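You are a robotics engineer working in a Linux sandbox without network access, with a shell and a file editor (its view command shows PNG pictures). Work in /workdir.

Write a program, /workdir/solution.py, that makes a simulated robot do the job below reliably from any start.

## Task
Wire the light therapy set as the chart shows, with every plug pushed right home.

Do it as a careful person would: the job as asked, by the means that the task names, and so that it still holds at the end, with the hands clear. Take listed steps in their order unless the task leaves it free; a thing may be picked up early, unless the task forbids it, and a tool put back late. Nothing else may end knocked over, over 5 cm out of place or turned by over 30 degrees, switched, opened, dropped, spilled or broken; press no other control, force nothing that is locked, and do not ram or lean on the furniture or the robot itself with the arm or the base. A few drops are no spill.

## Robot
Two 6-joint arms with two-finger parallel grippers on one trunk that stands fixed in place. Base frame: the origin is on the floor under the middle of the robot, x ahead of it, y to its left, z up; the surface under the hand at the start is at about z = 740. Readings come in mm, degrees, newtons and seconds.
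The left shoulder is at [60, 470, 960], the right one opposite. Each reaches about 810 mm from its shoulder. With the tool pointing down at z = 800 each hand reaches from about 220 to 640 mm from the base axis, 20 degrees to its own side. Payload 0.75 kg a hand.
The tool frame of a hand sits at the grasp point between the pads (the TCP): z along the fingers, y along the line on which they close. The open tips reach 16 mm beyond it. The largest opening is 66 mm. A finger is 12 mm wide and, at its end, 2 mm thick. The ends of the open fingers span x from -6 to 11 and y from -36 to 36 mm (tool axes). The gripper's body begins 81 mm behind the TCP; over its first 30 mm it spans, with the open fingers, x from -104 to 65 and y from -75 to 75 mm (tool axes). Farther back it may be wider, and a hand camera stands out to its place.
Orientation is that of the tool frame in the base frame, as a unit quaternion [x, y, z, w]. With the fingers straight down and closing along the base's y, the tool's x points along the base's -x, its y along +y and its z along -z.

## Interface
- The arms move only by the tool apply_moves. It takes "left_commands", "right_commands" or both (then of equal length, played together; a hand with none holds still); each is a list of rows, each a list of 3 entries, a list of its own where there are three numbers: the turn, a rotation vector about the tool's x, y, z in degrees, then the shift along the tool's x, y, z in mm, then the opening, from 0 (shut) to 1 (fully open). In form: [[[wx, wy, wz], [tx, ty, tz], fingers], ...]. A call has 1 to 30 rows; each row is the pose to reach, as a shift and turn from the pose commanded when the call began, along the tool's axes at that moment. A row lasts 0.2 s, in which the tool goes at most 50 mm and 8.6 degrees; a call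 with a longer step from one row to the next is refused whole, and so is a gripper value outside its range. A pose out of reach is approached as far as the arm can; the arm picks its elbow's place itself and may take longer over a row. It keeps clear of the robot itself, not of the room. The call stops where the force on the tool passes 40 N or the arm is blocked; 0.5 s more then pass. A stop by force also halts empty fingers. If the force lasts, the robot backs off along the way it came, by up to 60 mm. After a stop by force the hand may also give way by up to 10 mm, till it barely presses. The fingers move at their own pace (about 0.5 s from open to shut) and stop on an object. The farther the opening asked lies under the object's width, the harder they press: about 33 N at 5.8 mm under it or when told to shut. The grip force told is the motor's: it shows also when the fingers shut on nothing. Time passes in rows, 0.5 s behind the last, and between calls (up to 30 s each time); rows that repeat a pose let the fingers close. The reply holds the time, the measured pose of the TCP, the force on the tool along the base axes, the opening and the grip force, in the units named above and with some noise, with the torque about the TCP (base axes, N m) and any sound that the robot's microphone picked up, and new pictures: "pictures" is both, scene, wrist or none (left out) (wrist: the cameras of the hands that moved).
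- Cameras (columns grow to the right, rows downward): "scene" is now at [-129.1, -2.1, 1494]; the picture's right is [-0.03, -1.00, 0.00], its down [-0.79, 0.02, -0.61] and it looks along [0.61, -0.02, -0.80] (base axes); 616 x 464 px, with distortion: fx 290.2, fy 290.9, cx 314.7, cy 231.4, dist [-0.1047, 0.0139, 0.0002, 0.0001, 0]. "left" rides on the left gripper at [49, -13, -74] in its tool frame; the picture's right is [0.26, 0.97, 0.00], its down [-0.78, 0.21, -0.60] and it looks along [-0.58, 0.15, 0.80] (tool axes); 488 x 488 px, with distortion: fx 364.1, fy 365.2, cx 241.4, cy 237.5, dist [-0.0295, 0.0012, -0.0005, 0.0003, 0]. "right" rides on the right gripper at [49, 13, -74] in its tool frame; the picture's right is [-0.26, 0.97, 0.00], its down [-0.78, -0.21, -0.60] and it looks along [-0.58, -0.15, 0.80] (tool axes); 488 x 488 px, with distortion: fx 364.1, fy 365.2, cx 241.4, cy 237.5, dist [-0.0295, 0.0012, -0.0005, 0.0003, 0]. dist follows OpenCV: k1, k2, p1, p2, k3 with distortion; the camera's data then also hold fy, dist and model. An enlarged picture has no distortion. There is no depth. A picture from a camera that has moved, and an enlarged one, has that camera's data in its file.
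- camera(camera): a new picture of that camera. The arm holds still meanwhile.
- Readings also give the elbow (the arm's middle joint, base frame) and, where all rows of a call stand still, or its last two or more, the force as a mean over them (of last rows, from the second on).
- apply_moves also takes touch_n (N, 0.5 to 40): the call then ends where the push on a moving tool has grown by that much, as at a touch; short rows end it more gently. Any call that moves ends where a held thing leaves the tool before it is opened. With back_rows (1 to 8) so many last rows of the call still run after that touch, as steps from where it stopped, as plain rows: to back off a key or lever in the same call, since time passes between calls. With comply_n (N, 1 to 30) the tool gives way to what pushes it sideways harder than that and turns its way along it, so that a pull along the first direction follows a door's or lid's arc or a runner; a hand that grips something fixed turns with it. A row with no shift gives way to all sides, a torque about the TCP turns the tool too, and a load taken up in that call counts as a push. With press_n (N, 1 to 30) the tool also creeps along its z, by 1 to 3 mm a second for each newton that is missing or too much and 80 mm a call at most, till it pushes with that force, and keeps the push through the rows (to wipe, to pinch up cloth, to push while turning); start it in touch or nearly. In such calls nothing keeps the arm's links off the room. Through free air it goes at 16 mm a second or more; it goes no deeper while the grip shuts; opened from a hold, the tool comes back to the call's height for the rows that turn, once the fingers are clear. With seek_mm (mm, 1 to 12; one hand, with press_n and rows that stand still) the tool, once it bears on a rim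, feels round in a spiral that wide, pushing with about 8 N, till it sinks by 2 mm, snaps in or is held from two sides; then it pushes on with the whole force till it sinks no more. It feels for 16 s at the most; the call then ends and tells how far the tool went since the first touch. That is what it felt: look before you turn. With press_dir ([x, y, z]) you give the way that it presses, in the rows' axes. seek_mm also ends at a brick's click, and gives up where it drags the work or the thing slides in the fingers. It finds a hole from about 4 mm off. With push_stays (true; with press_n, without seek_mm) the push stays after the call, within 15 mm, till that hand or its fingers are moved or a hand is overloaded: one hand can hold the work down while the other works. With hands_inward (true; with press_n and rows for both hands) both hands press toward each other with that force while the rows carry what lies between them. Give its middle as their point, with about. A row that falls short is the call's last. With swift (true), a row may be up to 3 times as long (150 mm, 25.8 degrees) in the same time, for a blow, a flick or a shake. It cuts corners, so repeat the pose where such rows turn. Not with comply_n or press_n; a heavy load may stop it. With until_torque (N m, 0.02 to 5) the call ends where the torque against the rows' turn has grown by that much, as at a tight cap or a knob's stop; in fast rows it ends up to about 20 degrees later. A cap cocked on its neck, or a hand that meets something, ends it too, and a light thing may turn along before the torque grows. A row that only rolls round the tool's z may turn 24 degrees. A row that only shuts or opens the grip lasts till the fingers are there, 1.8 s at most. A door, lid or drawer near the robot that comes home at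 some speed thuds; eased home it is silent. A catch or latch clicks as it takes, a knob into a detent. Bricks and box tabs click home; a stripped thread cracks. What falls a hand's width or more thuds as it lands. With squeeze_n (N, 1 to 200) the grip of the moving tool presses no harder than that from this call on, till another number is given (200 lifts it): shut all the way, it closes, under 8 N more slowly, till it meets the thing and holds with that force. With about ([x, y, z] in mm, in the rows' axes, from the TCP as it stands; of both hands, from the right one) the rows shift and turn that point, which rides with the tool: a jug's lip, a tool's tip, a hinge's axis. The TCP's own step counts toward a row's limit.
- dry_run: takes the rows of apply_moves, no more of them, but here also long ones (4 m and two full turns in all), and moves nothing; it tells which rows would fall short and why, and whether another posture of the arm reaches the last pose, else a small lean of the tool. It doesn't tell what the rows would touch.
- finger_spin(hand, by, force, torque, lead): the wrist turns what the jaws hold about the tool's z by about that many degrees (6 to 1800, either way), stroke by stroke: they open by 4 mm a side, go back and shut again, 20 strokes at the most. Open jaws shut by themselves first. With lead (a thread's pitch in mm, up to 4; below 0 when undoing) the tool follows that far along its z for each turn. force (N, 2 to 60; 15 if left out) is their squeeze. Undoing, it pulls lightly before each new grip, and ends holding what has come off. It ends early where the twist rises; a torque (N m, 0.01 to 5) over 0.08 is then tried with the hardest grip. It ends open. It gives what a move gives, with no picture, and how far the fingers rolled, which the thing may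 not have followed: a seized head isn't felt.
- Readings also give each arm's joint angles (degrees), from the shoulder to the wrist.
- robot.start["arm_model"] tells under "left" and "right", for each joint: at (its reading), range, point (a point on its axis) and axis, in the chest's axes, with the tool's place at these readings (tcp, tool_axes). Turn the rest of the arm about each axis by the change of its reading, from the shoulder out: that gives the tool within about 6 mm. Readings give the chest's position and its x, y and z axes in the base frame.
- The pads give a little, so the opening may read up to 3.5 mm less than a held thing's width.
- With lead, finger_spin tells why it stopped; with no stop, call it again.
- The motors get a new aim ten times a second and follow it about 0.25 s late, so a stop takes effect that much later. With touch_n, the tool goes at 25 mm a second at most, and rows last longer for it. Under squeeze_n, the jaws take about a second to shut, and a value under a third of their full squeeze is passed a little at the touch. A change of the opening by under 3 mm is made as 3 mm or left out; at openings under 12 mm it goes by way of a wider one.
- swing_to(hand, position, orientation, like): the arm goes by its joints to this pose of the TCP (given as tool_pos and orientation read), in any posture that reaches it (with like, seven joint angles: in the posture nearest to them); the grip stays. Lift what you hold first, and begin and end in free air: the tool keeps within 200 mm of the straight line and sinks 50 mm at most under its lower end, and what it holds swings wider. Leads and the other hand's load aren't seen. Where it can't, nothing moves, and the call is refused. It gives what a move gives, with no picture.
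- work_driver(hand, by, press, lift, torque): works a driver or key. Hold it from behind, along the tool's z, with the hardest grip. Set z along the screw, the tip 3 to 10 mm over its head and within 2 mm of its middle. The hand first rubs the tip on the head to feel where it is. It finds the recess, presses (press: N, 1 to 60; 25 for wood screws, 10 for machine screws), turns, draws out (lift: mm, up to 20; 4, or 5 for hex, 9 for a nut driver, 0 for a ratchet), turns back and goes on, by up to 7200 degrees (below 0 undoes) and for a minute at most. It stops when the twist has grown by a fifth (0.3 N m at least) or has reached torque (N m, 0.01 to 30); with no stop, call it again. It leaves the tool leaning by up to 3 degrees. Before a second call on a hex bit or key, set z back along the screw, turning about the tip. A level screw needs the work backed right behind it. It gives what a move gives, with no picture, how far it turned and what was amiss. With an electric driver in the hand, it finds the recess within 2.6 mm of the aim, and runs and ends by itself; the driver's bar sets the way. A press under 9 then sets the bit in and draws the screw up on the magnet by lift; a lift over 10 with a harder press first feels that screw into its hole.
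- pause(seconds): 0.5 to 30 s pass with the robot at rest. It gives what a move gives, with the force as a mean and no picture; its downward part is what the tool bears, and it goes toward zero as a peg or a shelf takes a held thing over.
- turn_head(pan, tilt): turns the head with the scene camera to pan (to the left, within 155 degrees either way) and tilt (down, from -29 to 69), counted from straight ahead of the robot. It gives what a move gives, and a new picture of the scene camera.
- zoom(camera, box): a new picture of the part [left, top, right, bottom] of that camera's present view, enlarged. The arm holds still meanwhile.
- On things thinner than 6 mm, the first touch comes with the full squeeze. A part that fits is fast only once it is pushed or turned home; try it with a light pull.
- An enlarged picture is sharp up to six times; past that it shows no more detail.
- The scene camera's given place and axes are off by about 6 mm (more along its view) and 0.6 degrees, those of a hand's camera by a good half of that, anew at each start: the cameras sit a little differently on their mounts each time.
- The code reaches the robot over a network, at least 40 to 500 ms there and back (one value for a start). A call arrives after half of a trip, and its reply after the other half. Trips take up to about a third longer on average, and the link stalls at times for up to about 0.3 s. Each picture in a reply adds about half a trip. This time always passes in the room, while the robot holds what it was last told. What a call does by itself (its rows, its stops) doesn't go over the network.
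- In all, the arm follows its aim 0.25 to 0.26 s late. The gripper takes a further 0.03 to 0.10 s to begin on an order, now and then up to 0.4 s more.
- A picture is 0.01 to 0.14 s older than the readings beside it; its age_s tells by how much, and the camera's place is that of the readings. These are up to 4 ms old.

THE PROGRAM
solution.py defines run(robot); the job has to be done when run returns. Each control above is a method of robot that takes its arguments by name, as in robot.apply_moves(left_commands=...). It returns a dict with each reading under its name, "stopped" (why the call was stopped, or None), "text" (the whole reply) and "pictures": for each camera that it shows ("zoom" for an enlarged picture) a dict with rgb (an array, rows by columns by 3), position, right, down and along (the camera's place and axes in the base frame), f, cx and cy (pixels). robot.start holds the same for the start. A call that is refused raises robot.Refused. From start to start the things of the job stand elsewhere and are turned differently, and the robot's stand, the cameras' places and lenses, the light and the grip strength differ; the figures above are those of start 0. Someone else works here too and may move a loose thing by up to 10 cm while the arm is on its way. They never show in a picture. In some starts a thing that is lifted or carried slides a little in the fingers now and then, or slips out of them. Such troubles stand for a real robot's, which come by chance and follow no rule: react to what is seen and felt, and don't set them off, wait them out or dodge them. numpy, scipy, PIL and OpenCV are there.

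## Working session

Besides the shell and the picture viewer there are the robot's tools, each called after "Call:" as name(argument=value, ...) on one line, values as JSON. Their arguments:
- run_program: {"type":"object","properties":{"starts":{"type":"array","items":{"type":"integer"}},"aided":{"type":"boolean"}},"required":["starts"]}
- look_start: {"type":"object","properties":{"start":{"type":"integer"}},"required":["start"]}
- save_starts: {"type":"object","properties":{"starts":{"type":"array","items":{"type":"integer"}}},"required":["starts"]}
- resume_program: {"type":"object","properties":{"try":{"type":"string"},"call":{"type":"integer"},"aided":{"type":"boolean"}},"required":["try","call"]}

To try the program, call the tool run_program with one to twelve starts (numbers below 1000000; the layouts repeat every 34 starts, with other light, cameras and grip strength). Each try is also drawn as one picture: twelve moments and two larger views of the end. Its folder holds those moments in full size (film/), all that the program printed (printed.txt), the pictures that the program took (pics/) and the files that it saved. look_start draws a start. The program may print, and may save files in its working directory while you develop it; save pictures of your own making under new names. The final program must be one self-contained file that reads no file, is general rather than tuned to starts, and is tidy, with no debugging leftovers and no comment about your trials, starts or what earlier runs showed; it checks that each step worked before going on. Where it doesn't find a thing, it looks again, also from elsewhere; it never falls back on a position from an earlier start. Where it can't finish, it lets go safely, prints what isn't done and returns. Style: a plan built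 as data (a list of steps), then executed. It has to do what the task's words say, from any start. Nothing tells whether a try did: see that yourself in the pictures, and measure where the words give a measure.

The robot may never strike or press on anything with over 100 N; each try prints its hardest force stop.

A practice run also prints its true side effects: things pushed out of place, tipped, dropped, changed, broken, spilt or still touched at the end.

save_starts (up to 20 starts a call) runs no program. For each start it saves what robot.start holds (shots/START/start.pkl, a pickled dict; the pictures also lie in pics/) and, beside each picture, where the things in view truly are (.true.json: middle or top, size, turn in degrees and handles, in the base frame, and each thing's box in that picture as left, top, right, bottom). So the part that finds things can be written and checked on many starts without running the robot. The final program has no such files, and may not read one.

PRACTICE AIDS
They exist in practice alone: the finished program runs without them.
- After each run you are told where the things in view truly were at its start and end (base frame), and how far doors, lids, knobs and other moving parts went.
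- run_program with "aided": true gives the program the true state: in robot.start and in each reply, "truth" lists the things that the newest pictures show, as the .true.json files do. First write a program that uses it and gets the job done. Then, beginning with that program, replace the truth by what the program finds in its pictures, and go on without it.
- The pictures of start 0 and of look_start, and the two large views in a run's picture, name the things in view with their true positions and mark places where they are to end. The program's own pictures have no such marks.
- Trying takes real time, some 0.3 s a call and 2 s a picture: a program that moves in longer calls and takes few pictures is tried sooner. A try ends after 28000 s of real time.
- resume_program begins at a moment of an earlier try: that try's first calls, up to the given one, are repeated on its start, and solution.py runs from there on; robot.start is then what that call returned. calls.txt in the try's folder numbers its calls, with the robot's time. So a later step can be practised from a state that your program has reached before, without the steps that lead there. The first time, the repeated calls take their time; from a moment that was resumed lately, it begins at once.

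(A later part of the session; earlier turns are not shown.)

Call:
run_program(starts=[204,205,206,207,208,209,210,211,212,213,214,215], aided=false)

```text
start 204: the program ran to its end; ended at 922 s after 575 calls; force stops 0; side effects: none; picture: runs/033_start204/film.png
truly, at the start (base frame, mm): red lead middle [311.0, 186.0, 752.0]; red plug middle [293.0, 42.0, 756.0], turned -54.0 degrees; red plug middle [335.0, 43.0, 756.0], turned -4.0 degrees; yellow lead middle [320.0, -201.0, 752.0]; yellow plug middle [295.0, -66.0, 756.0], turned -173.0 degrees; yellow plug middle [338.0, -65.0, 756.0], turned -165.0 degrees; black lead middle [395.0, 189.0, 752.0]; black plug middle [377.0, 54.0, 756.0], turned -29.0 degrees; black plug middle [419.0, 56.0, 756.0], turned -91.0 degrees; blue lead middle [404.0, -199.0, 752.0]; blue plug middle [380.0, -56.0, 756.0], turned -4.0 degrees; blue plug middle [421.0, -55.0, 756.0], turned -171.0 degrees; lead board middle [357.0, -6.0, 744.0], turned -89.0 degrees; blue light panel middle [608.0, 191.0, 813.0], turned -88.0 degrees; light controller middle [580.0, -10.0, 782.0], turned -92.0 degrees; power pack middle [566.0, 324.0, 771.0], turned -105.0 degrees
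truly, at the end (base frame, mm): red lead middle [381.0, -139.0, 756.0]; red plug middle [523.0, -205.0, 770.0], turned 82.0 degrees; red plug middle [514.0, -86.0, 770.0], turned 88.0 degrees; yellow lead middle [470.0, -224.0, 755.0]; yellow plug middle [508.0, -34.0, 770.0], turned -93.0 degrees; yellow plug middle [530.0, -374.0, 770.0], turned -90.0 degrees; black lead middle [393.0, 212.0, 756.0]; black plug middle [508.0, 71.0, 770.0], turned -89.0 degrees; black plug middle [503.0, 340.0, 770.0], turned -72.0 degrees; blue lead middle [404.0, 113.0, 757.0]; blue plug middle [562.0, 188.0, 770.0], turned 98.0 degrees; blue plug middle [517.0, 18.0, 770.0], turned 92.0 degrees; power pack middle [566.0, 324.0, 771.0], turned -105.0 degrees; session timer middle [584.0, -373.0, 782.0], turned -89.0 degrees
All eight plugs are home.

start 205: the program ran to its end; ended at 1058 s after 610 calls; force stops 0; side effects: none; picture: runs/033_start205/film.png
truly, at the start (base frame, mm): red lead middle [311.0, 201.0, 752.0]; red plug middle [295.0, 57.0, 756.0], turned -53.0 degrees; red plug middle [337.0, 59.0, 756.0], turned -4.0 degrees; yellow lead middle [326.0, -186.0, 752.0]; yellow plug middle [299.0, -51.0, 756.0], turned -173.0 degrees; yellow plug middle [341.0, -49.0, 756.0], turned -164.0 degrees; black lead middle [395.0, 205.0, 752.0]; black plug middle [379.0, 70.0, 756.0], turned -28.0 degrees; black plug middle [421.0, 72.0, 756.0], turned -90.0 degrees; blue lead middle [409.0, -183.0, 752.0]; blue plug middle [383.0, -40.0, 756.0], turned -3.0 degrees; blue plug middle [425.0, -38.0, 756.0], turned -170.0 degrees; lead board middle [360.0, 9.0, 744.0], turned -88.0 degrees; blue light panel middle [565.0, 209.0, 813.0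], turned -98.0 degrees; red light panel middle [596.0, -204.0, 813.0], turned -104.0 degrees; light controller middle [590.0, 0.0, 782.0], turned -90.0 degrees
truly, at the end (base frame, mm): red lead middle [403.0, -155.0, 756.0]; red plug middle [551.0, -193.0, 770.0], turned 75.0 degrees; red plug middle [526.0, -78.0, 770.0], turned -45.0 degrees; yellow lead middle [489.0, -190.0, 757.0]; yellow plug middle [518.0, -26.0, 770.0], turned -91.0 degrees; yellow plug middle [543.0, -342.0, 770.0], turned -100.0 degrees; black lead middle [398.0, 215.0, 756.0]; black plug middle [516.0, 78.0, 770.0], turned -36.0 degrees; black plug middle [503.0, 366.0, 770.0], turned -43.0 degrees; blue lead middle [387.0, 123.0, 757.0]; blue plug middle [519.0, 215.0, 770.0], turned 84.0 degrees; blue plug middle [526.0, 26.0, 770.0], turned 93.0 degrees; power pack middle [567.0, 378.0, 771.0], turned -79.0 degrees; session timer middle [597.0, -350.0, 782.0], turned -98.0 degrees; blue light panel middle [565.0, 209.0, 813.0], turned -98.0 degrees
All eight plugs are home.

start 206: the program ran to its end; ended at 957 s after 597 calls; force stops 0; side effects: none; picture: runs/033_start206/film.png
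truly, at the start (base frame, mm): red lead middle [322.0, 216.0, 752.0]; red plug middle [302.0, 72.0, 756.0], turned -55.0 degrees; red plug middle [344.0, 73.0, 756.0], turned -5.0 degrees; yellow lead middle [326.0, -172.0, 752.0]; yellow plug middle [303.0, -36.0, 756.0], turned -174.0 degrees; yellow plug middle [345.0, -36.0, 756.0], turned -165.0 degrees; black lead middle [406.0, 217.0, 752.0]; black plug middle [386.0, 83.0, 756.0], turned -30.0 degrees; black plug middle [428.0, 84.0, 756.0], turned -92.0 degrees; blue lead middle [409.0, -171.0, 752.0]; blue plug middle [387.0, -27.0, 756.0], turned -5.0 degrees; blue plug middle [429.0, -27.0, 756.0], turned -172.0 degrees; lead board middle [366.0, 23.0, 744.0], turned -89.0 degrees; red light panel middle [565.0, -200.0, 813.0], turned -89.0 degrees; light controller middle [574.0, 5.0, 782.0], turned -93.0 degrees; blue light panel middle [612.0, 197.0, 813.0], turned -88.0 degrees
truly, at the end (base frame, mm): red lead middle [375.0, -151.0, 756.0]; red plug middle [519.0, -201.0, 770.0], turned 89.0 degrees; red plug middle [506.0, -70.0, 770.0], turned -91.0 degrees; yellow lead middle [478.0, -166.0, 759.0]; yellow plug middle [501.0, -18.0, 770.0], turned -94.0 degrees; yellow plug middle [572.0, -327.0, 770.0], turned -120.0 degrees; black lead middle [424.0, 226.0, 756.0]; black plug middle [505.0, 87.0, 770.0], turned -90.0 degrees; black plug middle [567.0, 357.0, 770.0], turned -49.0 degrees; blue lead middle [403.0, 136.0, 758.0]; blue plug middle [564.0, 194.0, 770.0], turned 93.0 degrees; blue plug middle [512.0, 34.0, 770.0], turned -95.0 degrees; red light panel middle [565.0, -200.0, 813.0], turned -89.0 degrees
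All eight plugs are home.

start 207: the program ran to its end; ended at 1260 s after 678 calls; force stops 0; side effects: none; picture: runs/033_start207/film.png
truly, at the start (base frame, mm): red lead middle [315.0, 180.0, 752.0]; red plug middle [294.0, 36.0, 756.0], turned -56.0 degrees; red plug middle [335.0, 36.0, 756.0], turned -6.0 degrees; yellow lead middle [315.0, -208.0, 752.0]; yellow plug middle [293.0, -72.0, 756.0], turned -175.0 degrees; yellow plug middle [336.0, -72.0, 756.0], turned -166.0 degrees; black lead middle [399.0, 180.0, 752.0]; black plug middle [378.0, 46.0, 756.0], turned -31.0 degrees; black plug middle [420.0, 46.0, 756.0], turned -92.0 degrees; blue lead middle [398.0, -208.0, 752.0]; blue plug middle [378.0, -64.0, 756.0], turned -6.0 degrees; blue plug middle [419.0, -64.0, 756.0], turned -173.0 degrees; lead board middle [357.0, -14.0, 744.0], turned -90.0 degrees; light controller middle [573.0, -15.0, 782.0], turned -96.0 degrees; red light panel middle [574.0, -209.0, 813.0], turned -91.0 degrees; blue light panel middle [569.0, 193.0, 813.0], turned -67.0 degrees
truly, at the end (base frame, mm): red lead middle [375.0, -158.0, 757.0]; red plug middle [528.0, -208.0, 770.0], turned 88.0 degrees; red plug middle [501.0, -86.0, 770.0], turned -30.0 degrees; yellow lead middle [430.0, -191.0, 757.0]; yellow plug middle [498.0, -33.0, 770.0], turned -99.0 degrees; yellow plug middle [572.0, -336.0, 770.0], turned -97.0 degrees; black lead middle [387.0, 203.0, 756.0]; black plug middle [507.0, 71.0, 770.0], turned 79.0 degrees; black plug middle [502.0, 331.0, 770.0], turned -75.0 degrees; blue lead middle [382.0, 93.0, 757.0]; blue plug middle [526.0, 175.0, 770.0], turned 114.0 degrees; blue plug middle [512.0, 18.0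, 770.0], turned 85.0 degrees; power pack middle [566.0, 340.0, 771.0], turned -82.0 degrees
All eight plugs are home.

start 208: the program ran to its end; ended at 1024 s after 637 calls; force stops 0; side effects: none; picture: runs/033_start208/film.png
truly, at the start (base frame, mm): red lead middle [318.0, 282.0, 752.0]; red plug middle [296.0, 138.0, 756.0], turned -56.0 degrees; red plug middle [337.0, 138.0, 756.0], turned -6.0 degrees; yellow lead middle [314.0, -106.0, 752.0]; yellow plug middle [294.0, 30.0, 756.0], turned -175.0 degrees; yellow plug middle [336.0, 30.0, 756.0], turned -167.0 degrees; black lead middle [402.0, 281.0, 752.0]; black plug middle [380.0, 147.0, 756.0], turned -31.0 degrees; black plug middle [422.0, 147.0, 756.0], turned -93.0 degrees; blue lead middle [398.0, -107.0, 752.0]; blue plug middle [379.0, 37.0, 756.0], turned -6.0 degrees; blue plug middle [420.0, 37.0, 756.0], turned -173.0 degrees; lead board middle [358.0, 87.0, 744.0], turned -91.0 degrees; red light panel middle [567.0, -134.0, 813.0], turned -102.0 degrees; blue light panel middle [599.0, 250.0, 813.0], turned -99.0 degrees; light controller middle [586.0, 55.0, 782.0], turned -89.0 degrees
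truly, at the end (base frame, mm): red lead middle [381.0, -68.0, 756.0]; red plug middle [522.0, -124.0, 770.0], turned 78.0 degrees; red plug middle [524.0, -24.0, 770.0], turned 89.0 degrees; yellow lead middle [488.0, -129.0, 753.0]; yellow plug middle [515.0, 28.0, 770.0], turned 93.0 degrees; yellow plug middle [535.0, -274.0, 770.0], turned -104.0 degrees; black lead middle [433.0, 277.0, 756.0]; black plug middle [511.0, 133.0, 769.0], turned -74.0 degrees; black plug middle [575.0, 411.0, 770.0], turned -25.0 degrees; blue lead middle [465.0, 93.0, 766.0]; blue plug middle [553.0, 258.0, 770.0], turned 82.0 degrees; blue plug middle [522.0, 81.0, 770.0], turned 91.0 degrees; lead board middle [358.0, 87.0, 744.0], turned -91.0 degrees; session timer middle [588.0, -285.0, 782.0], turned -102.0 degrees
All eight plugs are home.

start 209: the program ran to its end; ended at 1068 s after 595 calls; force stops 0; side effects: none; picture: runs/033_start209/film.png
truly, at the start (base frame, mm): red lead middle [328.0, 180.0, 752.0]; red plug middle [302.0, 37.0, 756.0], turned -58.0 degrees; red plug middle [344.0, 36.0, 756.0], turned -8.0 degrees; yellow lead middle [314.0, -207.0, 752.0]; yellow plug middle [298.0, -71.0, 756.0], turned -177.0 degrees; yellow plug middle [340.0, -72.0, 756.0], turned -168.0 degrees; black lead middle [412.0, 177.0, 752.0]; black plug middle [386.0, 45.0, 756.0], turned -33.0 degrees; black plug middle [428.0, 43.0, 756.0], turned -94.0 degrees; blue lead middle [398.0, -210.0, 752.0]; blue plug middle [382.0, -66.0, 756.0], turned -8.0 degrees; blue plug middle [424.0, -67.0, 756.0], turned -175.0 degrees; lead board middle [363.0, -15.0, 744.0], turned -92.0 degrees; light controller middle [587.0, 12.0, 782.0],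 turned -73.0 degrees; red light panel middle [610.0, -202.0, 813.0], turned -79.0 degrees; blue light panel middle [606.0, 214.0, 813.0], turned -82.0 degrees
truly, at the end (base frame, mm): red lead middle [419.0, -176.0, 757.0]; red plug middle [564.0, -211.0, 770.0], turned 96.0 degrees; red plug middle [548.0, -81.0, 770.0], turned -74.0 degrees; yellow lead middle [495.0, -216.0, 754.0]; yellow plug middle [525.0, -34.0, 770.0], turned -76.0 degrees; yellow plug middle [532.0, -356.0, 770.0], turned -134.0 degrees; black lead middle [406.0, 207.0, 756.0]; black plug middle [493.0, 66.0, 770.0], turned -72.0 degrees; black plug middle [536.0, 348.0, 770.0], turned -86.0 degrees; blue lead middle [407.0, 108.0, 759.0]; blue plug middle [560.0, 208.0, 770.0], turned 99.0 degrees; blue plug middle [518.0, 19.0, 770.0], turned 107.0 degrees; session timer middle [585.0, -343.0, 782.0], turned -77.0 degrees; power pack middle [601.0, 350.0, 771.0], turned -88.0 degrees
All eight plugs are home.

start 210: the program ran to its end; ended at 1123 s after 584 calls; force stops 0; side effects: none; picture: runs/033_start210/film.png
truly, at the start (base frame, mm): red lead middle [324.0, 145.0, 752.0]; red plug middle [298.0, 2.0, 756.0], turned -57.0 degrees; red plug middle [340.0, 1.0, 756.0], turned -8.0 degrees; yellow lead middle [312.0, -242.0, 752.0]; yellow plug middle [295.0, -106.0, 756.0], turned -176.0 degrees; yellow plug middle [337.0, -107.0, 756.0], turned -168.0 degrees; black lead middle [408.0, 143.0, 752.0]; black plug middle [383.0, 10.0, 756.0], turned -32.0 degrees; black plug middle [425.0, 9.0, 756.0], turned -94.0 degrees; blue lead middle [396.0, -245.0, 752.0]; blue plug middle [379.0, -100.0, 756.0], turned -7.0 degrees; blue plug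 middle [421.0, -102.0, 756.0], turned -174.0 degrees; lead board middle [360.0, -50.0, 744.0], turned -92.0 degrees; red light panel middle [575.0, -251.0, 813.0], turned -93.0 degrees; blue light panel middle [564.0, 150.0, 813.0], turned -95.0 degrees; light controller middle [579.0, -52.0, 782.0], turned -89.0 degrees
truly, at the end (base frame, mm): red lead middle [382.0, -201.0, 757.0]; red plug middle [528.0, -249.0, 770.0], turned 86.0 degrees; red plug middle [517.0, -131.0, 770.0], turned -94.0 degrees; yellow lead middle [487.0, -258.0, 757.0]; yellow plug middle [507.0, -80.0, 770.0], turned -90.0 degrees; yellow plug middle [563.0, -405.0, 770.0], turned -109.0 degrees; black lead middle [417.0, 163.0, 756.0]; black plug middle [503.0, 25.0, 770.0], turned -85.0 degrees; black plug middle [559.0, 284.0, 770.0], turned -79.0 degrees; blue lead middle [446.0, -15.0, 765.0]; blue plug middle [517.0, 154.0, 770.0], turned 86.0 degrees; blue plug middle [514.0, -27.0, 770.0], turned -93.0 degrees; red light panel middle [575.0, -251.0, 813.0], turned -93.0 degrees
All eight plugs are home.

start 211: the program ran to its end; ended at 1048 s after 589 calls; force stops 0; side effects: none; picture: runs/033_start211/film.png
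truly, at the start (base frame, mm): red lead middle [308.0, 234.0, 752.0]; red plug middle [294.0, 90.0, 756.0], turned -53.0 degrees; red plug middle [336.0, 92.0, 756.0], turned -3.0 degrees; yellow lead middle [328.0, -153.0, 752.0]; yellow plug middle [300.0, -18.0, 756.0], turned -172.0 degrees; yellow plug middle [342.0, -16.0, 756.0], turned -163.0 degrees; black lead middle [391.0, 239.0, 752.0]; black plug middle [377.0, 104.0, 756.0], turned -27.0 degrees; black plug middle [419.0, 106.0, 756.0], turned -89.0 degrees; blue lead middle [412.0, -148.0, 752.0]; blue plug middle [383.0, -6.0, 756.0], turned -3.0 degrees; blue plug middle [425.0, -4.0, 756.0], turned -170.0 degrees; lead board middle [360.0, 43.0, 744.0], turned -87.0 degrees; red light panel middle [578.0, -205.0, 813.0], turned -88.0 degrees; blue light panel middle [583.0, 204.0, 813.0], turned -76.0 degrees; light controller middle [584.0, -4.0, 782.0], turned -96.0 degrees
truly, at the end (base frame, mm): red lead middle [383.0, -150.0, 756.0]; red plug middle [532.0, -207.0, 770.0], turned 87.0 degrees; red plug middle [512.0, -75.0, 770.0], turned 72.0 degrees; yellow lead middle [486.0, -192.0, 759.0]; yellow plug middle [509.0, -23.0, 770.0], turned -96.0 degrees; yellow plug middle [567.0, -332.0, 770.0], turned -112.0 degrees; black lead middle [427.0, 211.0, 756.0]; black plug middle [518.0, 81.0, 770.0], turned -86.0 degrees; black plug middle [569.0, 326.0, 770.0], turned -69.0 degrees; blue lead middle [396.0, 86.0, 758.0]; blue plug middle [538.0, 193.0, 770.0], turned 104.0 degrees; blue plug middle [523.0, 28.0, 770.0], turned -101.0 degrees
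All eight plugs are home.

start 212: the program ran to its end; ended at 975 s after 600 calls; force stops 0; side effects: none; picture: runs/033_start212/film.png
truly, at the start (base frame, mm): red lead middle [327.0, 110.0, 752.0]; red plug middle [304.0, -33.0, 756.0], turned -57.0 degrees; red plug middle [345.0, -34.0, 756.0], turned -7.0 degrees; yellow lead middle [321.0, -278.0, 752.0]; yellow plug middle [302.0, -141.0, 756.0], turned -176.0 degrees; yellow plug middle [344.0, -142.0, 756.0], turned -167.0 degrees; black lead middle [411.0, 109.0, 752.0]; black plug middle [388.0, -24.0, 756.0], turned -31.0 degrees; black plug middle [430.0, -25.0, 756.0], turned -93.0 degrees; blue lead middle [404.0, -279.0, 752.0]; blue plug middle [386.0, -135.0, 756.0], turned -6.0 degrees; blue plug middle [428.0, -135.0, 756.0], turned -174.0 degrees; lead board middle [366.0, -84.0, 744.0], turned -91.0 degrees; blue light panel middle [598.0, 109.0, 813.0], turned -89.0 degrees; light controller middle [568.0, -85.0, 782.0], turned -81.0 degrees; power pack middle [575.0, 286.0, 771.0], turned -58.0 degrees
truly, at the end (base frame, mm): red lead middle [392.0, -247.0, 756.0]; red plug middle [542.0, -301.0, 770.0], turned 62.0 degrees; red plug middle [518.0, -172.0, 770.0], turned -80.0 degrees; yellow lead middle [482.0, -285.0, 761.0]; yellow plug middle [502.0, -122.0, 770.0], turned -84.0 degrees; yellow plug middle [558.0, -438.0, 770.0], turned -104.0 degrees; black lead middle [397.0, 90.0, 762.0]; black plug middle [482.0, -20.0, 770.0], turned -79.0 degrees; black plug middle [521.0, 252.0, 770.0], turned 71.0 degrees; blue lead middle [462.0, -60.0, 770.0]; blue plug middle [551.0, 108.0, 770.0], turned -89.0 degrees; blue plug middle [501.0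, -70.0, 770.0], turned -87.0 degrees; power pack middle [575.0, 286.0, 771.0], turned -58.0 degrees; red light panel middle [586.0, -316.0, 813.0], turned -108.0 degrees; lead board middle [376.0, -95.0, 744.0], turned -93.0 degrees
All eight plugs are home.

start 213: the program ran to its end; ended at 1151 s after 588 calls; force stops 0; side effects: none; picture: runs/033_start213/film.png
truly, at the start (base frame, mm): red lead middle [328.0, 270.0, 752.0]; red plug middle [305.0, 126.0, 756.0], turned -56.0 degrees; red plug middle [346.0, 126.0, 756.0], turned -7.0 degrees; yellow lead middle [322.0, -118.0, 752.0]; yellow plug middle [303.0, 18.0, 756.0], turned -176.0 degrees; yellow plug middle [345.0, 18.0, 756.0], turned -167.0 degrees; black lead middle [412.0, 269.0, 752.0]; black plug middle [389.0, 135.0, 756.0], turned -31.0 degrees; black plug middle [431.0, 135.0, 756.0], turned -93.0 degrees; blue lead middle [406.0, -119.0, 752.0]; blue plug middle [387.0, 25.0, 756.0], turned -6.0 degrees; blue plug middle [429.0, 24.0, 756.0], turned -173.0 degrees; lead board middle [367.0, 75.0, 744.0], turned -91.0 degrees; red light panel middle [601.0, -159.0, 813.0], turned -102.0 degrees; blue light panel middle [605.0, 249.0, 813.0], turned -97.0 degrees; session timer middle [573.0, -301.0, 782.0], turned -80.0 degrees
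truly, at the end (base frame, mm): red lead middle [403.0, -102.0, 758.0]; red plug middle [555.0, -150.0, 770.0], turned 78.0 degrees; red plug middle [523.0, -18.0, 770.0], turned -90.0 degrees; yellow lead middle [483.0, -157.0, 760.0]; yellow plug middle [517.0, 34.0, 770.0], turned -92.0 degrees; yellow plug middle [519.0, -311.0, 770.0], turned 100.0 degrees; black lead middle [403.0, 283.0, 756.0]; black plug middle [519.0, 138.0, 770.0], turned 2.0 degrees; black plug middle [514.0, 412.0, 770.0], turned -96.0 degrees; blue lead middle [407.0, 187.0, 758.0]; blue plug middle [559.0, 255.0, 770.0], turned -99.0 degrees; blue plug middle [527.0, 86.0, 770.0], turned -94.0 degrees; power pack middle [578.0, 403.0, 771.0], turned -98.0 degrees; session timer middle [573.0, -301.0, 782.0], turned -79.0 degrees
All eight plugs are home.

start 214: the program ran to its end; ended at 1039 s after 596 calls; force stops 0; side effects: none; picture: runs/033_start214/film.png
truly, at the start (base frame, mm): red lead middle [311.0, 185.0, 752.0]; red plug middle [295.0, 41.0, 756.0], turned -54.0 degrees; red plug middle [337.0, 42.0, 756.0], turned -4.0 degrees; yellow lead middle [325.0, -202.0, 752.0]; yellow plug middle [299.0, -67.0, 756.0], turned -173.0 degrees; yellow plug middle [341.0, -66.0, 756.0], turned -164.0 degrees; black lead middle [395.0, 188.0, 752.0]; black plug middle [379.0, 54.0, 756.0], turned -29.0 degrees; black plug middle [421.0, 55.0, 756.0], turned -90.0 degrees; blue lead middle [408.0, -199.0, 752.0]; blue plug middle [383.0, -56.0, 756.0], turned -4.0 degrees; blue plug middle [425.0, -55.0, 756.0], turned -171.0 degrees; blue light panel middle [563.0, 196.0, 813.0], turned -101.0 degrees; lead board middle [360.0, -7.0, 744.0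], turned -88.0 degrees; red light panel middle [598.0, -211.0, 813.0], turned -88.0 degrees; light controller middle [590.0, 0.0, 782.0], turned -90.0 degrees
truly, at the end (base frame, mm): red lead middle [402.0, -168.0, 756.0]; red plug middle [551.0, -213.0, 770.0], turned -87.0 degrees; red plug middle [526.0, -78.0, 770.0], turned -74.0 degrees; yellow lead middle [480.0, -211.0, 756.0]; yellow plug middle [518.0, -26.0, 770.0], turned -91.0 degrees; yellow plug middle [529.0, -360.0, 770.0], turned -105.0 degrees; black lead middle [419.0, 204.0, 756.0]; black plug middle [516.0, 78.0, 770.0], turned -85.0 degrees; black plug middle [558.0, 323.0, 770.0], turned -71.0 degrees; blue lead middle [386.0, 119.0, 757.0]; blue plug middle [517.0, 205.0, 770.0], turned -103.0 degrees; blue plug middle [526.0, 26.0, 770.0], turned 91.0 degrees; session timer middle [582.0, -371.0, 782.0], turned -102.0 degrees
All eight plugs are home.

start 215: the program ran to its end; ended at 897 s after 575 calls; force stops 0; side effects: none; picture: runs/033_start215/film.png
truly, at the start (base frame, mm): red lead middle [310.0, 162.0, 752.0]; red plug middle [295.0, 17.0, 756.0], turned -53.0 degrees; red plug middle [337.0, 19.0, 756.0], turned -3.0 degrees; yellow lead middle [328.0, -226.0, 752.0]; yellow plug middle [300.0, -91.0, 756.0], turned -172.0 degrees; yellow plug middle [343.0, -89.0, 756.0], turned -163.0 degrees; black lead middle [393.0, 166.0, 752.0]; black plug middle [379.0, 31.0, 756.0], turned -28.0 degrees; black plug middle [421.0, 33.0, 756.0], turned -90.0 degrees; blue lead middle [412.0, -221.0, 752.0]; blue plug middle [384.0, -79.0, 756.0], turned -3.0 degrees; blue plug middle [426.0, -77.0, 756.0], turned -170.0 degrees; lead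 board middle [361.0, -30.0, 744.0], turned -87.0 degrees; light controller middle [572.0, -60.0, 782.0], turned -95.0 degrees; blue light panel middle [603.0, 150.0, 813.0], turned -100.0 degrees; red light panel middle [611.0, -257.0, 813.0], turned -101.0 degrees
truly, at the end (base frame, mm): red lead middle [406.0, -225.0, 757.0]; red plug middle [565.0, -248.0, 770.0], turned 79.0 degrees; red plug middle [502.0, -132.0, 770.0], turned -92.0 degrees; yellow lead middle [470.0, -261.0, 756.0]; yellow plug middle [498.0, -80.0, 770.0], turned -97.0 degrees; yellow plug middle [548.0, -411.0, 770.0], turned -100.0 degrees; black lead middle [399.0, 168.0, 756.0]; black plug middle [505.0, 24.0, 770.0], turned -93.0 degrees; black plug middle [519.0, 301.0, 770.0], turned -88.0 degrees; blue lead middle [401.0, 89.0, 758.0]; blue plug middle [557.0, 158.0, 770.0], turned 81.0 degrees; blue plug middle [511.0, -29.0, 770.0], turned -96.0 degrees; power pack middle [583.0, 298.0, 771.0], turned -93.0 degrees; session timer middle [603.0, -418.0, 782.0], turned -97.0 degrees
All eight plugs are home.
```

```bash
cd /workdir && cmp solution.py dev/final_033.py && echo same; python3 - <<'E'
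import numpy as np
# device poses (end if told, else start) and plug ends, from the run's reply
D={204:(dict(c=(580,-10,-92),b=(608,191,-88),p=(566,324,-105),t=(584,-373,-89)),dict(r=(523,-205),cr=(514,-86),cy=(508,-34),t=(530,-374),ck=(508,71),p=(503,340),b=(562,188),cb=(517,18))),
205:(dict(c=(590,0,-90),b=(565,209,-98),r=(596,-204,-104),p=(567,378,-79),t=(597,-350,-98)),dict(r=(551,-193),cr=(526,-78),cy=(518,-26),t=(543,-342),ck=(516,78),p=(503,366),b=(519,215),cb=(526,26))),
206:(dict(c=(574,5,-93),b=(612,197,-88),r=(565,-200,-89)),dict(r=(519,-201),cr=(506,-70),cy=(501,-18),ck=(505,87),b=(564,194),cb=(512,34))),
207:(dict(c=(573,-15,-96),b=(569,193,-67),r=(574,-209,-91),p=(566,340,-82)),dict(r=(528,-208),cr=(501,-86),cy=(498,-33),ck=(507,71),p=(502,331),b=(526,175),cb=(512,18))),
208:(dict(c=(586,55,-89),b=(599,250,-99),r=(567,-134,-102),t=(588,-285,-102)),dict(r=(522,-124),cr=(524,-24),cy=(515,28),t=(535,-274),ck=(511,133),b=(553,258),cb=(522,81))),
209:(dict(c=(587,12,-73),b=(606,214,-82),r=(610,-202,-79),p=(601,350,-88),t=(585,-343,-77)),dict(r=(564,-211),cr=(548,-81),cy=(525,-34),t=(532,-356),ck=(493,66),p=(536,348),b=(560,208),cb=(518,19))),
210:(dict(c=(579,-52,-89),b=(564,150,-95),r=(575,-251,-93)),dict(r=(528,-249),cr=(517,-131),cy=(507,-80),ck=(503,25),b=(517,154),cb=(514,-27))),
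211:(dict(c=(584,-4,-96),b=(583,204,-76),r=(578,-205,-88)),dict(r=(532,-207),cr=(512,-75),cy=(509,-23),ck=(518,81),b=(538,193),cb=(523,28))),
212:(dict(c=(568,-85,-81),b=(598,109,-89),r=(586,-316,-108),p=(575,286,-58)),dict(r=(542,-301),cr=(518,-172),cy=(502,-122),ck=(482,-20),p=(521,252),b=(551,108),cb=(501,-70))),
213:(dict(b=(605,249,-97),r=(601,-159,-102),p=(578,403,-98),t=(573,-301,-79)),dict(r=(555,-150),t=(519,-311),p=(514,412),b=(559,255))),
214:(dict(c=(590,0,-90),b=(563,196,-101),r=(598,-211,-88),t=(582,-371,-102)),dict(r=(551,-213),cr=(526,-78),cy=(518,-26),t=(529,-360),ck=(516,78),b=(517,205),cb=(526,26))),
215:(dict(c=(572,-60,-95),b=(603,150,-100),r=(611,-257,-101),p=(583,298,-93),t=(603,-418,-97)),dict(r=(565,-248),cr=(502,-132),cy=(498,-80),t=(548,-411),ck=(505,24),p=(519,301),b=(557,158),cb=(511,-29)))}
E=dict(r=46.5,b=46.5,t=54.5,p=64,cr=64,cb=64,cy=72,ck=74); n=0
for s,(dev,pl) in D.items():
    o={}
    for k,p in pl.items():
        x,y,a=dev[k[0]]; a=np.radians(a+90); o[k]=round(float((x-p[0])*np.cos(a)+(y-p[1])*np.sin(a)-E[k]),1); n+=1
    print(s,o)
print(n)
E
ls runs/033_start206/pics | grep png | tail -12 | tr '\n' ' '; tail -5 runs/033_start206/calls.txt; for d in runs/033*; do echo -n "$(basename $d) $(grep -c -i snap $d/calls.txt) $(grep -c -i 'thud\|slip' $d/calls.txt); "; done
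```

```text
same
602_zoom.png 605_zoom.png 611_right.png 628_right.png 631_left.png 633_left.png 635_left.png 639_right.png 641_right.png 644_left.png 647_right.png 649_right.png 593 952.1 s apply_moves
594 952.2 s camera
595 954.2 s apply_moves
596 954.3 s camera
597 957.4 s apply_moves
033_start204 0 0; 033_start205 0 0; 033_start206 0 0; 033_start207 0 0; 033_start208 0 0; 033_start209 0 0; 033_start210 0 0; 033_start211 0 0; 033_start212 0 0; 033_start213 0 0; 033_start214 0 0; 033_start215 0 0; Traceback (most recent call last):
  File "<stdin>", line 19, in <module>
KeyError: 'r'
```

```bash
cd /workdir && python3 - <<'E'
import numpy as np
D={204:(dict(c=(580,-10,-92),b=(608,191,-88),p=(566,324,-105),t=(584,-373,-89)),dict(cr=(514,-86),cy=(508,-34),t=(530,-374),ck=(508,71),p=(503,340),b=(562,188),cb=(517,18))),
205:(dict(c=(590,0,-90),b=(565,209,-98),r=(596,-204,-104),p=(567,378,-79),t=(597,-350,-98)),dict(r=(551,-193),cr=(526,-78),cy=(518,-26),t=(543,-342),ck=(516,78),p=(503,366),b=(519,215),cb=(526,26))),
206:(dict(c=(574,5,-93),b=(612,197,-88),r=(565,-200,-89)),dict(r=(519,-201),cr=(506,-70),cy=(501,-18),ck=(505,87),b=(564,194),cb=(512,34))),
207:(dict(c=(573,-15,-96),b=(569,193,-67),r=(574,-209,-91),p=(566,340,-82)),dict(r=(528,-208),cr=(501,-86),cy=(498,-33),ck=(507,71),p=(502,331),b=(526,175),cb=(512,18))),
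208:(dict(c=(586,55,-89),b=(599,250,-99),r=(567,-134,-102),t=(588,-285,-102)),dict(r=(522,-124),cr=(524,-24),cy=(515,28),t=(535,-274),ck=(511,133),b=(553,258),cb=(522,81))),
209:(dict(c=(587,12,-73),b=(606,214,-82),r=(610,-202,-79),p=(601,350,-88),t=(585,-343,-77)),dict(r=(564,-211),cr=(548,-81),cy=(525,-34),t=(532,-356),ck=(493,66),p=(536,348),b=(560,208),cb=(518,19))),
210:(dict(c=(579,-52,-89),b=(564,150,-95),r=(575,-251,-93)),dict(r=(528,-249),cr=(517,-131),cy=(507,-80),ck=(503,25),b=(517,154),cb=(514,-27))),
211:(dict(c=(584,-4,-96),b=(583,204,-76),r=(578,-205,-88)),dict(r=(532,-207),cr=(512,-75),cy=(509,-23),ck=(518,81),b=(538,193),cb=(523,28))),
212:(dict(c=(568,-85,-81),b=(598,109,-89),r=(586,-316,-108),p=(575,286,-58)),dict(r=(542,-301),cr=(518,-172),cy=(502,-122),ck=(482,-20),p=(521,252),b=(551,108),cb=(501,-70))),
213:(dict(b=(605,249,-97),r=(601,-159,-102),p=(578,403,-98),t=(573,-301,-79)),dict(r=(555,-150),t=(519,-311),p=(514,412),b=(559,255))),
214:(dict(c=(590,0,-90),b=(563,196,-101),r=(598,-211,-88),t=(582,-371,-102)),dict(r=(551,-213),cr=(526,-78),cy=(518,-26),t=(529,-360),ck=(516,78),b=(517,205),cb=(526,26))),
215:(dict(c=(572,-60,-95),b=(603,150,-100),r=(611,-257,-101),p=(583,298,-93),t=(603,-418,-97)),dict(r=(565,-248),cr=(502,-132),cy=(498,-80),t=(548,-411),ck=(505,24),p=(519,301),b=(557,158),cb=(511,-29)))}
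E=dict(r=46.5,b=46.5,t=54.5,p=64,cr=64,cb=64,cy=72,ck=74); n=0
for s,(dev,pl) in D.items():
    o={}
    for k,p in pl.items():
        x,y,a=dev[k[0]]; a=np.radians(a+90); o[k]=round(float((x-p[0])*np.cos(a)+(y-p[1])*np.sin(a)-E[k]),1); n+=1
    print(s,o)
print(n)
E
cat > dev/t77.py <<'E'
import glob,cv2,numpy as np
rows=[]
for d in sorted(glob.glob('/workdir/runs/033*')):
    fs=sorted(glob.glob(d+'/pics/*.png'))[-8:]
    ims=[cv2.imread(f)[::-1,::-1][190:320,150:340].copy() for f in fs]
    cv2.putText(ims[0],d[-3:],(2,14),0,.5,(255,0,255),2); rows.append(np.hstack(ims))
cv2.imwrite('/tmp/m.png',np.vstack(rows))
E
python3 dev/t77.py
```

```text
204 {'cr': -0.7, 'cy': -0.9, 't': -0.5, 'ck': 0.8, 'p': 1.0, 'b': -0.4, 'cb': -0.1}
205 {'r': -0.2, 'cr': 0.0, 'cy': 0.0, 't': 0.1, 'ck': 0.0, 'p': 1.1, 'b': -0.1, 'cb': 0.0}
206 {'r': -0.5, 'cr': -0.0, 'cy': -0.3, 'ck': -0.8, 'b': 1.6, 'cb': -0.6}
207 {'r': -0.5, 'cr': 0.2, 'cy': 0.7, 'ck': 0.6, 'p': 0.6, 'b': 0.1, 'cb': 0.1}
208 {'r': -0.4, 'cr': -0.6, 'cy': -0.5, 't': -0.4, 'ck': -0.4, 'b': 0.2, 'cb': -0.5}
209 {'r': 0.4, 'cr': 0.5, 'cy': 0.7, 't': 0.1, 'ck': 0.1, 'p': 1.0, 'b': -0.1, 'cb': -0.1}
210 {'r': 0.5, 'cr': -0.6, 'cy': 0.5, 'ck': 0.6, 'b': 0.7, 'cb': 0.6}
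211 {'r': -0.5, 'cr': 0.2, 'cy': 0.6, 'ck': 0.5, 'b': -0.2, 'cb': 0.0}
212 {'r': -0.0, 'cr': -1.0, 'cy': -1.0, 'ck': 0.8, 'p': -0.2, 'b': 0.5, 'cb': -0.2}
213 {'r': 0.4, 't': 0.4, 'p': 0.6, 'b': -0.1}
214 {'r': 0.5, 'cr': 0.0, 'cy': 0.0, 't': -0.4, 'ck': 0.0, 'b': 0.4, 'cb': 0.0}
215 {'r': 0.4, 'cr': -0.5, 'cy': -0.0, 't': 0.9, 'ck': 0.1, 'p': 0.1, 'b': 0.2, 'cb': -0.5}
81
```

View /tmp/m.png

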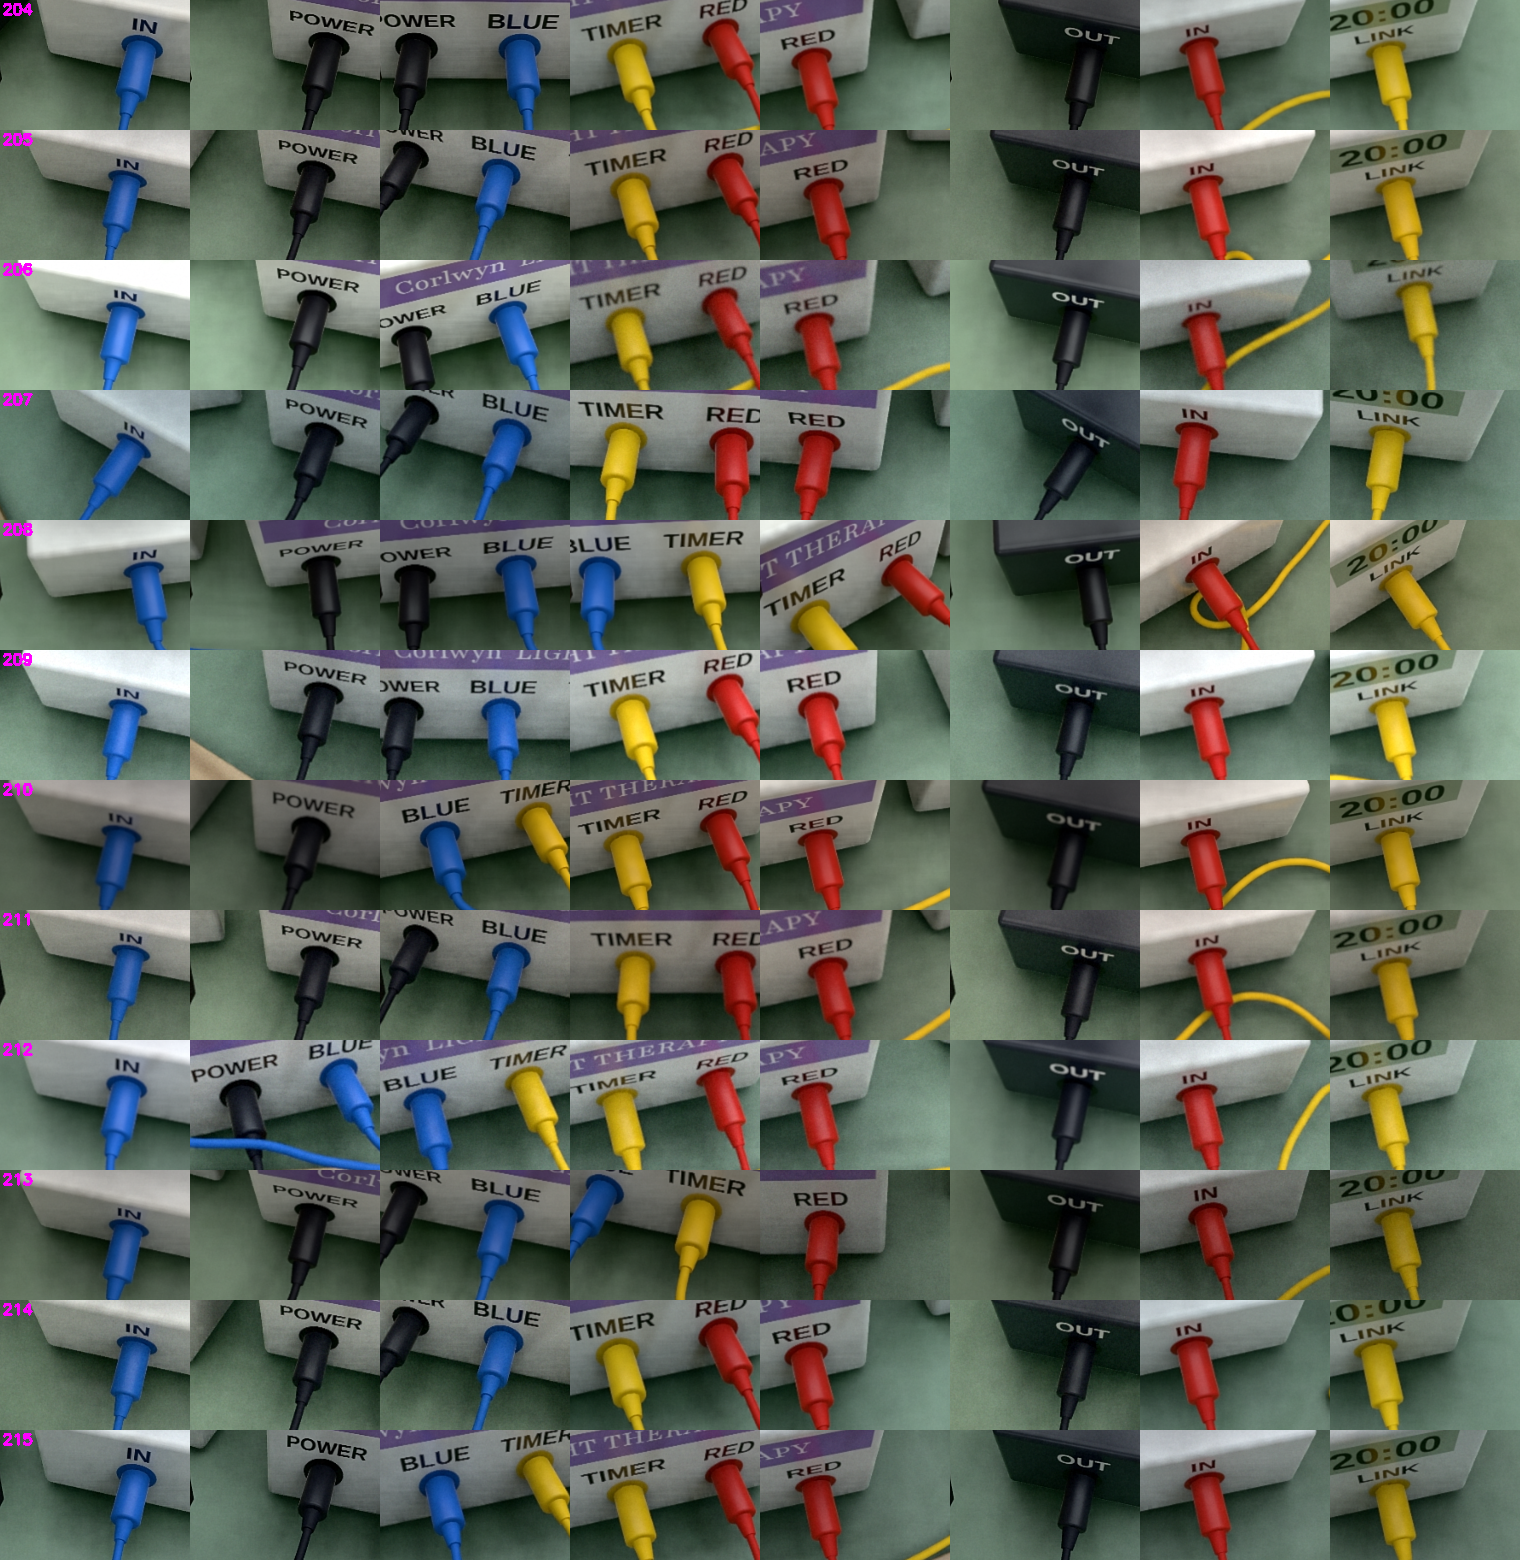

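```bash
cd /workdir && cat dev/truth.py; python3 dev/truth.py 028 | cut -c1-170; python3 dev/truth.py 031 | cut -c1-170; grep -v "leads" runs/032_start167/trace.txt | grep -B22 -m1 "^RESULT" | cut -c1-130
```

```text
"""python3 dev/truth.py prefix: true plug gaps and device shifts of aided runs"""
import sys,glob; sys.path.insert(0,'/workdir/dev')
from dv import *
TN={'controller':'light controller','blue panel':'blue light panel','red panel':'red light panel','timer':'session timer','power pack':'power pack'}
for d in sorted(glob.glob(f'/workdir/runs/{sys.argv[1]}*')):
    run=d.split('/')[-1]; C=calls(run); first={}; last={}; plugs=[]
    for n in C:
        for t in C[n][2].get('truth',[]):
            if 'plug' in t['name']: plugs.append((n,t))
            elif 'yaw' in t: first.setdefault(t['name'],t); last[t['name']]=t
    gaps=[]
    for name,dev in therapy_set().items():
        t=last[TN[name]]; dev.pose=Pose.level([*t['centre'][:2],740],t['yaw']+90).ahead(-dev.size[0]/2)
        for c in dev.sockets:
            s=dev.socket(c); mid=(PIN_LENGTH[c]-38)/2
            near=[p for n,p in plugs if p['name']==c+' plug' and norm(np.array(p['centre'])-s.p)<45]
            gaps.append(round(mid-s.inverse()(near[-1]["centre"])[0],1) if near else 99)
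    moved={k.split()[-1 if 'light' in k[:5] or 'sess' in k else 0]:(round(norm(np.subtract(last[k]['centre'],first[k]['centre']))),round(wrap(last[k]['yaw']-first[k]['yaw']))) for k in first}
    print(run,[float(g) for g in gaps],{k:v for k,v in moved.items() if v!=(0,0)})
028_start100 [0.2, -0.1, 0.0, 3.8, -0.1, -0.3, -0.2, 0.3] {'timer': (1, 0), 'controller': (46, 19), 'lead': (16, -2)}
028_start127 [0.3, 0.5, 0.5, -0.3, 0.5, -0.3, -0.4, 0.2] {'red': (1, 0), 'blue': (1, 0), 'power': (0, 1)}
028_start40 [0.4, 0.5, 0.6, 0.6, 0.7, -0.5, 1.2, 0.4] {'controller': (4, -2)}
028_start44 [0.0, 0.0, 0.0, 0.0, 0.4, 0.5, 0.4, 0.3] {'timer': (0, 1)}
028_start45 [1.1, 0.5, 1.0, 0.5, 0.2, 0.4, -0.1, 0.1] {'controller': (1, 0), 'timer': (0, -1), 'red': (1, 0)}
028_start53 [0.2, 0.6, 1.1, 0.5, 0.0, -0.7, -0.4, 0.2] {'lead': (15, -2), 'controller': (1, 0), 'timer': (0, 1), 'blue': (1, 0)}
028_start70 [-0.8, -0.5, -0.3, 0.0, 0.5, -0.5, 0.6, 0.4] {'timer': (1, 1), 'blue': (1, 0)}
028_start72 [0.6, 0.6, 0.5, 0.4, 0.0, -0.4, -0.4, 0.5] {'controller': (1, 0), 'blue': (1, -1)}
028_start75 [0.5, 0.0, 0.6, 0.2, -0.2, -0.5, 0.5, 1.2] {'blue': (0, -1)}
028_start83 [0.2, -0.6, -0.3, -1.0, 0.3, -0.3, -0.4, 0.1] {}
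028_start85 [-0.4, -0.3, -0.0, 1.0, -0.5, -0.3, 0.5, 0.5] {'lead': (1, 0), 'controller': (1, 1), 'blue': (1, -1)}
028_start88 [0.8, 0.1, -0.5, -0.4, -0.3, -0.3, -0.2, -0.0] {'timer': (0, -1)}
031_start117 [0.2, -0.6, -0.3, -1.0, 0.1, -0.3, -0.4, 0.1] {}
031_start134 [0.0, 0.0, 0.0, 0.0, -0.1, -0.3, -0.2, 0.3] {'timer': (1, 0), 'blue': (1, 0)}
031_start48 [1.2, 0.4, 0.7, 0.0, 0.6, 0.7, -0.4, 0.0] {'red': (0, 1), 'timer': (6, -3)}
031_start50 [1.6, 0.3, 0.0, -0.2, -0.6, -0.3, 0.3, 1.0] {'lead': (1, 0), 'controller': (1, 0)}
031_start52 [1.0, 0.0, 0.0, 0.0, 0.9, 0.4, 0.2, 0.6] {'timer': (1, -1)}
031_start55 [-0.8, 0.1, 0.2, -0.1, -0.6, 0.8, -0.1, 0.5] {'lead': (1, 0), 'timer': (1, 0), 'blue': (1, 1)}
031_start62 [0.5, 0.4, 0.4, -0.8, -0.2, 0.5, 0.2, 0.8] {'timer': (1, 0), 'blue': (1, 0)}
031_start67 [0.7, 0.4, 0.1, 0.6, 0.6, 0.7, 0.5, 0.4] {'blue': (0, -1)}
031_start68 [-0.6, -0.5, -0.4, 0.6, -0.4, 0.6, 0.5, 0.0] {'lead': (3, 0), 'blue': (0, 1)}
031_start80 [0.0, 0.0, 0.0, 0.0, -0.0, 0.5, 1.5, 0.8] {'lead': (5, 0), 'timer': (4, -2), 'blue': (1, 0)}
031_start81 [99.0, 99.0, 99.0, 99.0, 99.0, 99.0, 99.0, 99.0] {}
031_start92 [1.2, 0.6, 0.2, -0.4, -0.1, 0.0, -0.4, -0.0] {'lead': (6, -1), 'timer': (1, 0), 'blue': (1, 0), 'red': (0, 1)}
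sight plug 0.38 0.64 [ 0.83  0.85  0.62  0.   -0.95 -0.43]
sight socket [0.19, 0.95, 0.93] [-1.52 -0.46  0.59]
  [s0088]
sight plug 0.44 0.71 [-0.04  0.03  0.03 -0.    0.08  0.08]
sight socket [0.32, 0.89, 0.9] [-0.53 -0.21  0.44]
  [s0091]
#92 at -13 tip [-13.65  -0.34   0.06] tilt [ 0.07 -0.04] F [-6.  6.  2.] []
#93 at -8 tip [-8.08  0.56 -0.34] tilt [-0.02 -0.13] F [-6.  8.  2.] []
#94 at -4 tip [-3.72 -0.02 -0.18] tilt [-0.01 -0.11] F [-5.  6.  1.] []
#95 poke tip [ 1.2  -0.2   0.58] tilt [-0.   -0.08] F [-6.  7.  2.] []
#96 F=2.0 12 -16 tip [4.5  0.91 0.39] tilt [-0.08  0.07] F [-6.  7.  1.] []
watch 0.13 [-3.32  1.48 -0.3   0.01  0.   -0.19]
  [s0097]
#98 F=4.0 12 -16 tip [ 7.4   0.47 -0.8 ] tilt [0.17 0.23] F [-9.  6.  1.] []
#99 F=4.0 12 -16 tip [ 9.03 -0.15 -0.36] tilt [-0.32  0.06] F [-9.  8.  2.] []
#100 F=4.0 12 -16 tip [10.62 -0.01 -0.09] tilt [-0.18  0.22] F [-10.   7.   3.] []
  #101 apply_moves None ['heard: snap']
#101 F=4.0 12 -16 tip [12.32  0.   -0.27] tilt [-0.15  0.14] F [-9.  7.  2.] []
#102 F=5.0 12 -16 tip [12.6  -0.08 -0.52] tilt [-0.11  0.07] F [-13.   9.   3.] []
inspect power pack 0.74 [ 2.5   0.25 -0.96 -0.01  0.04 -0.14] [538.43 358.73 738.37]
  gap 0.45 1.0 [ 0.2  -0.06 -0.08 -0.   -0.31  0.39]
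  [s0107]
RESULT power pack black True -0.2 []
```

```bash
cd /workdir; cmp solution.py dev/final_033.py && echo same
```

```text
same
```

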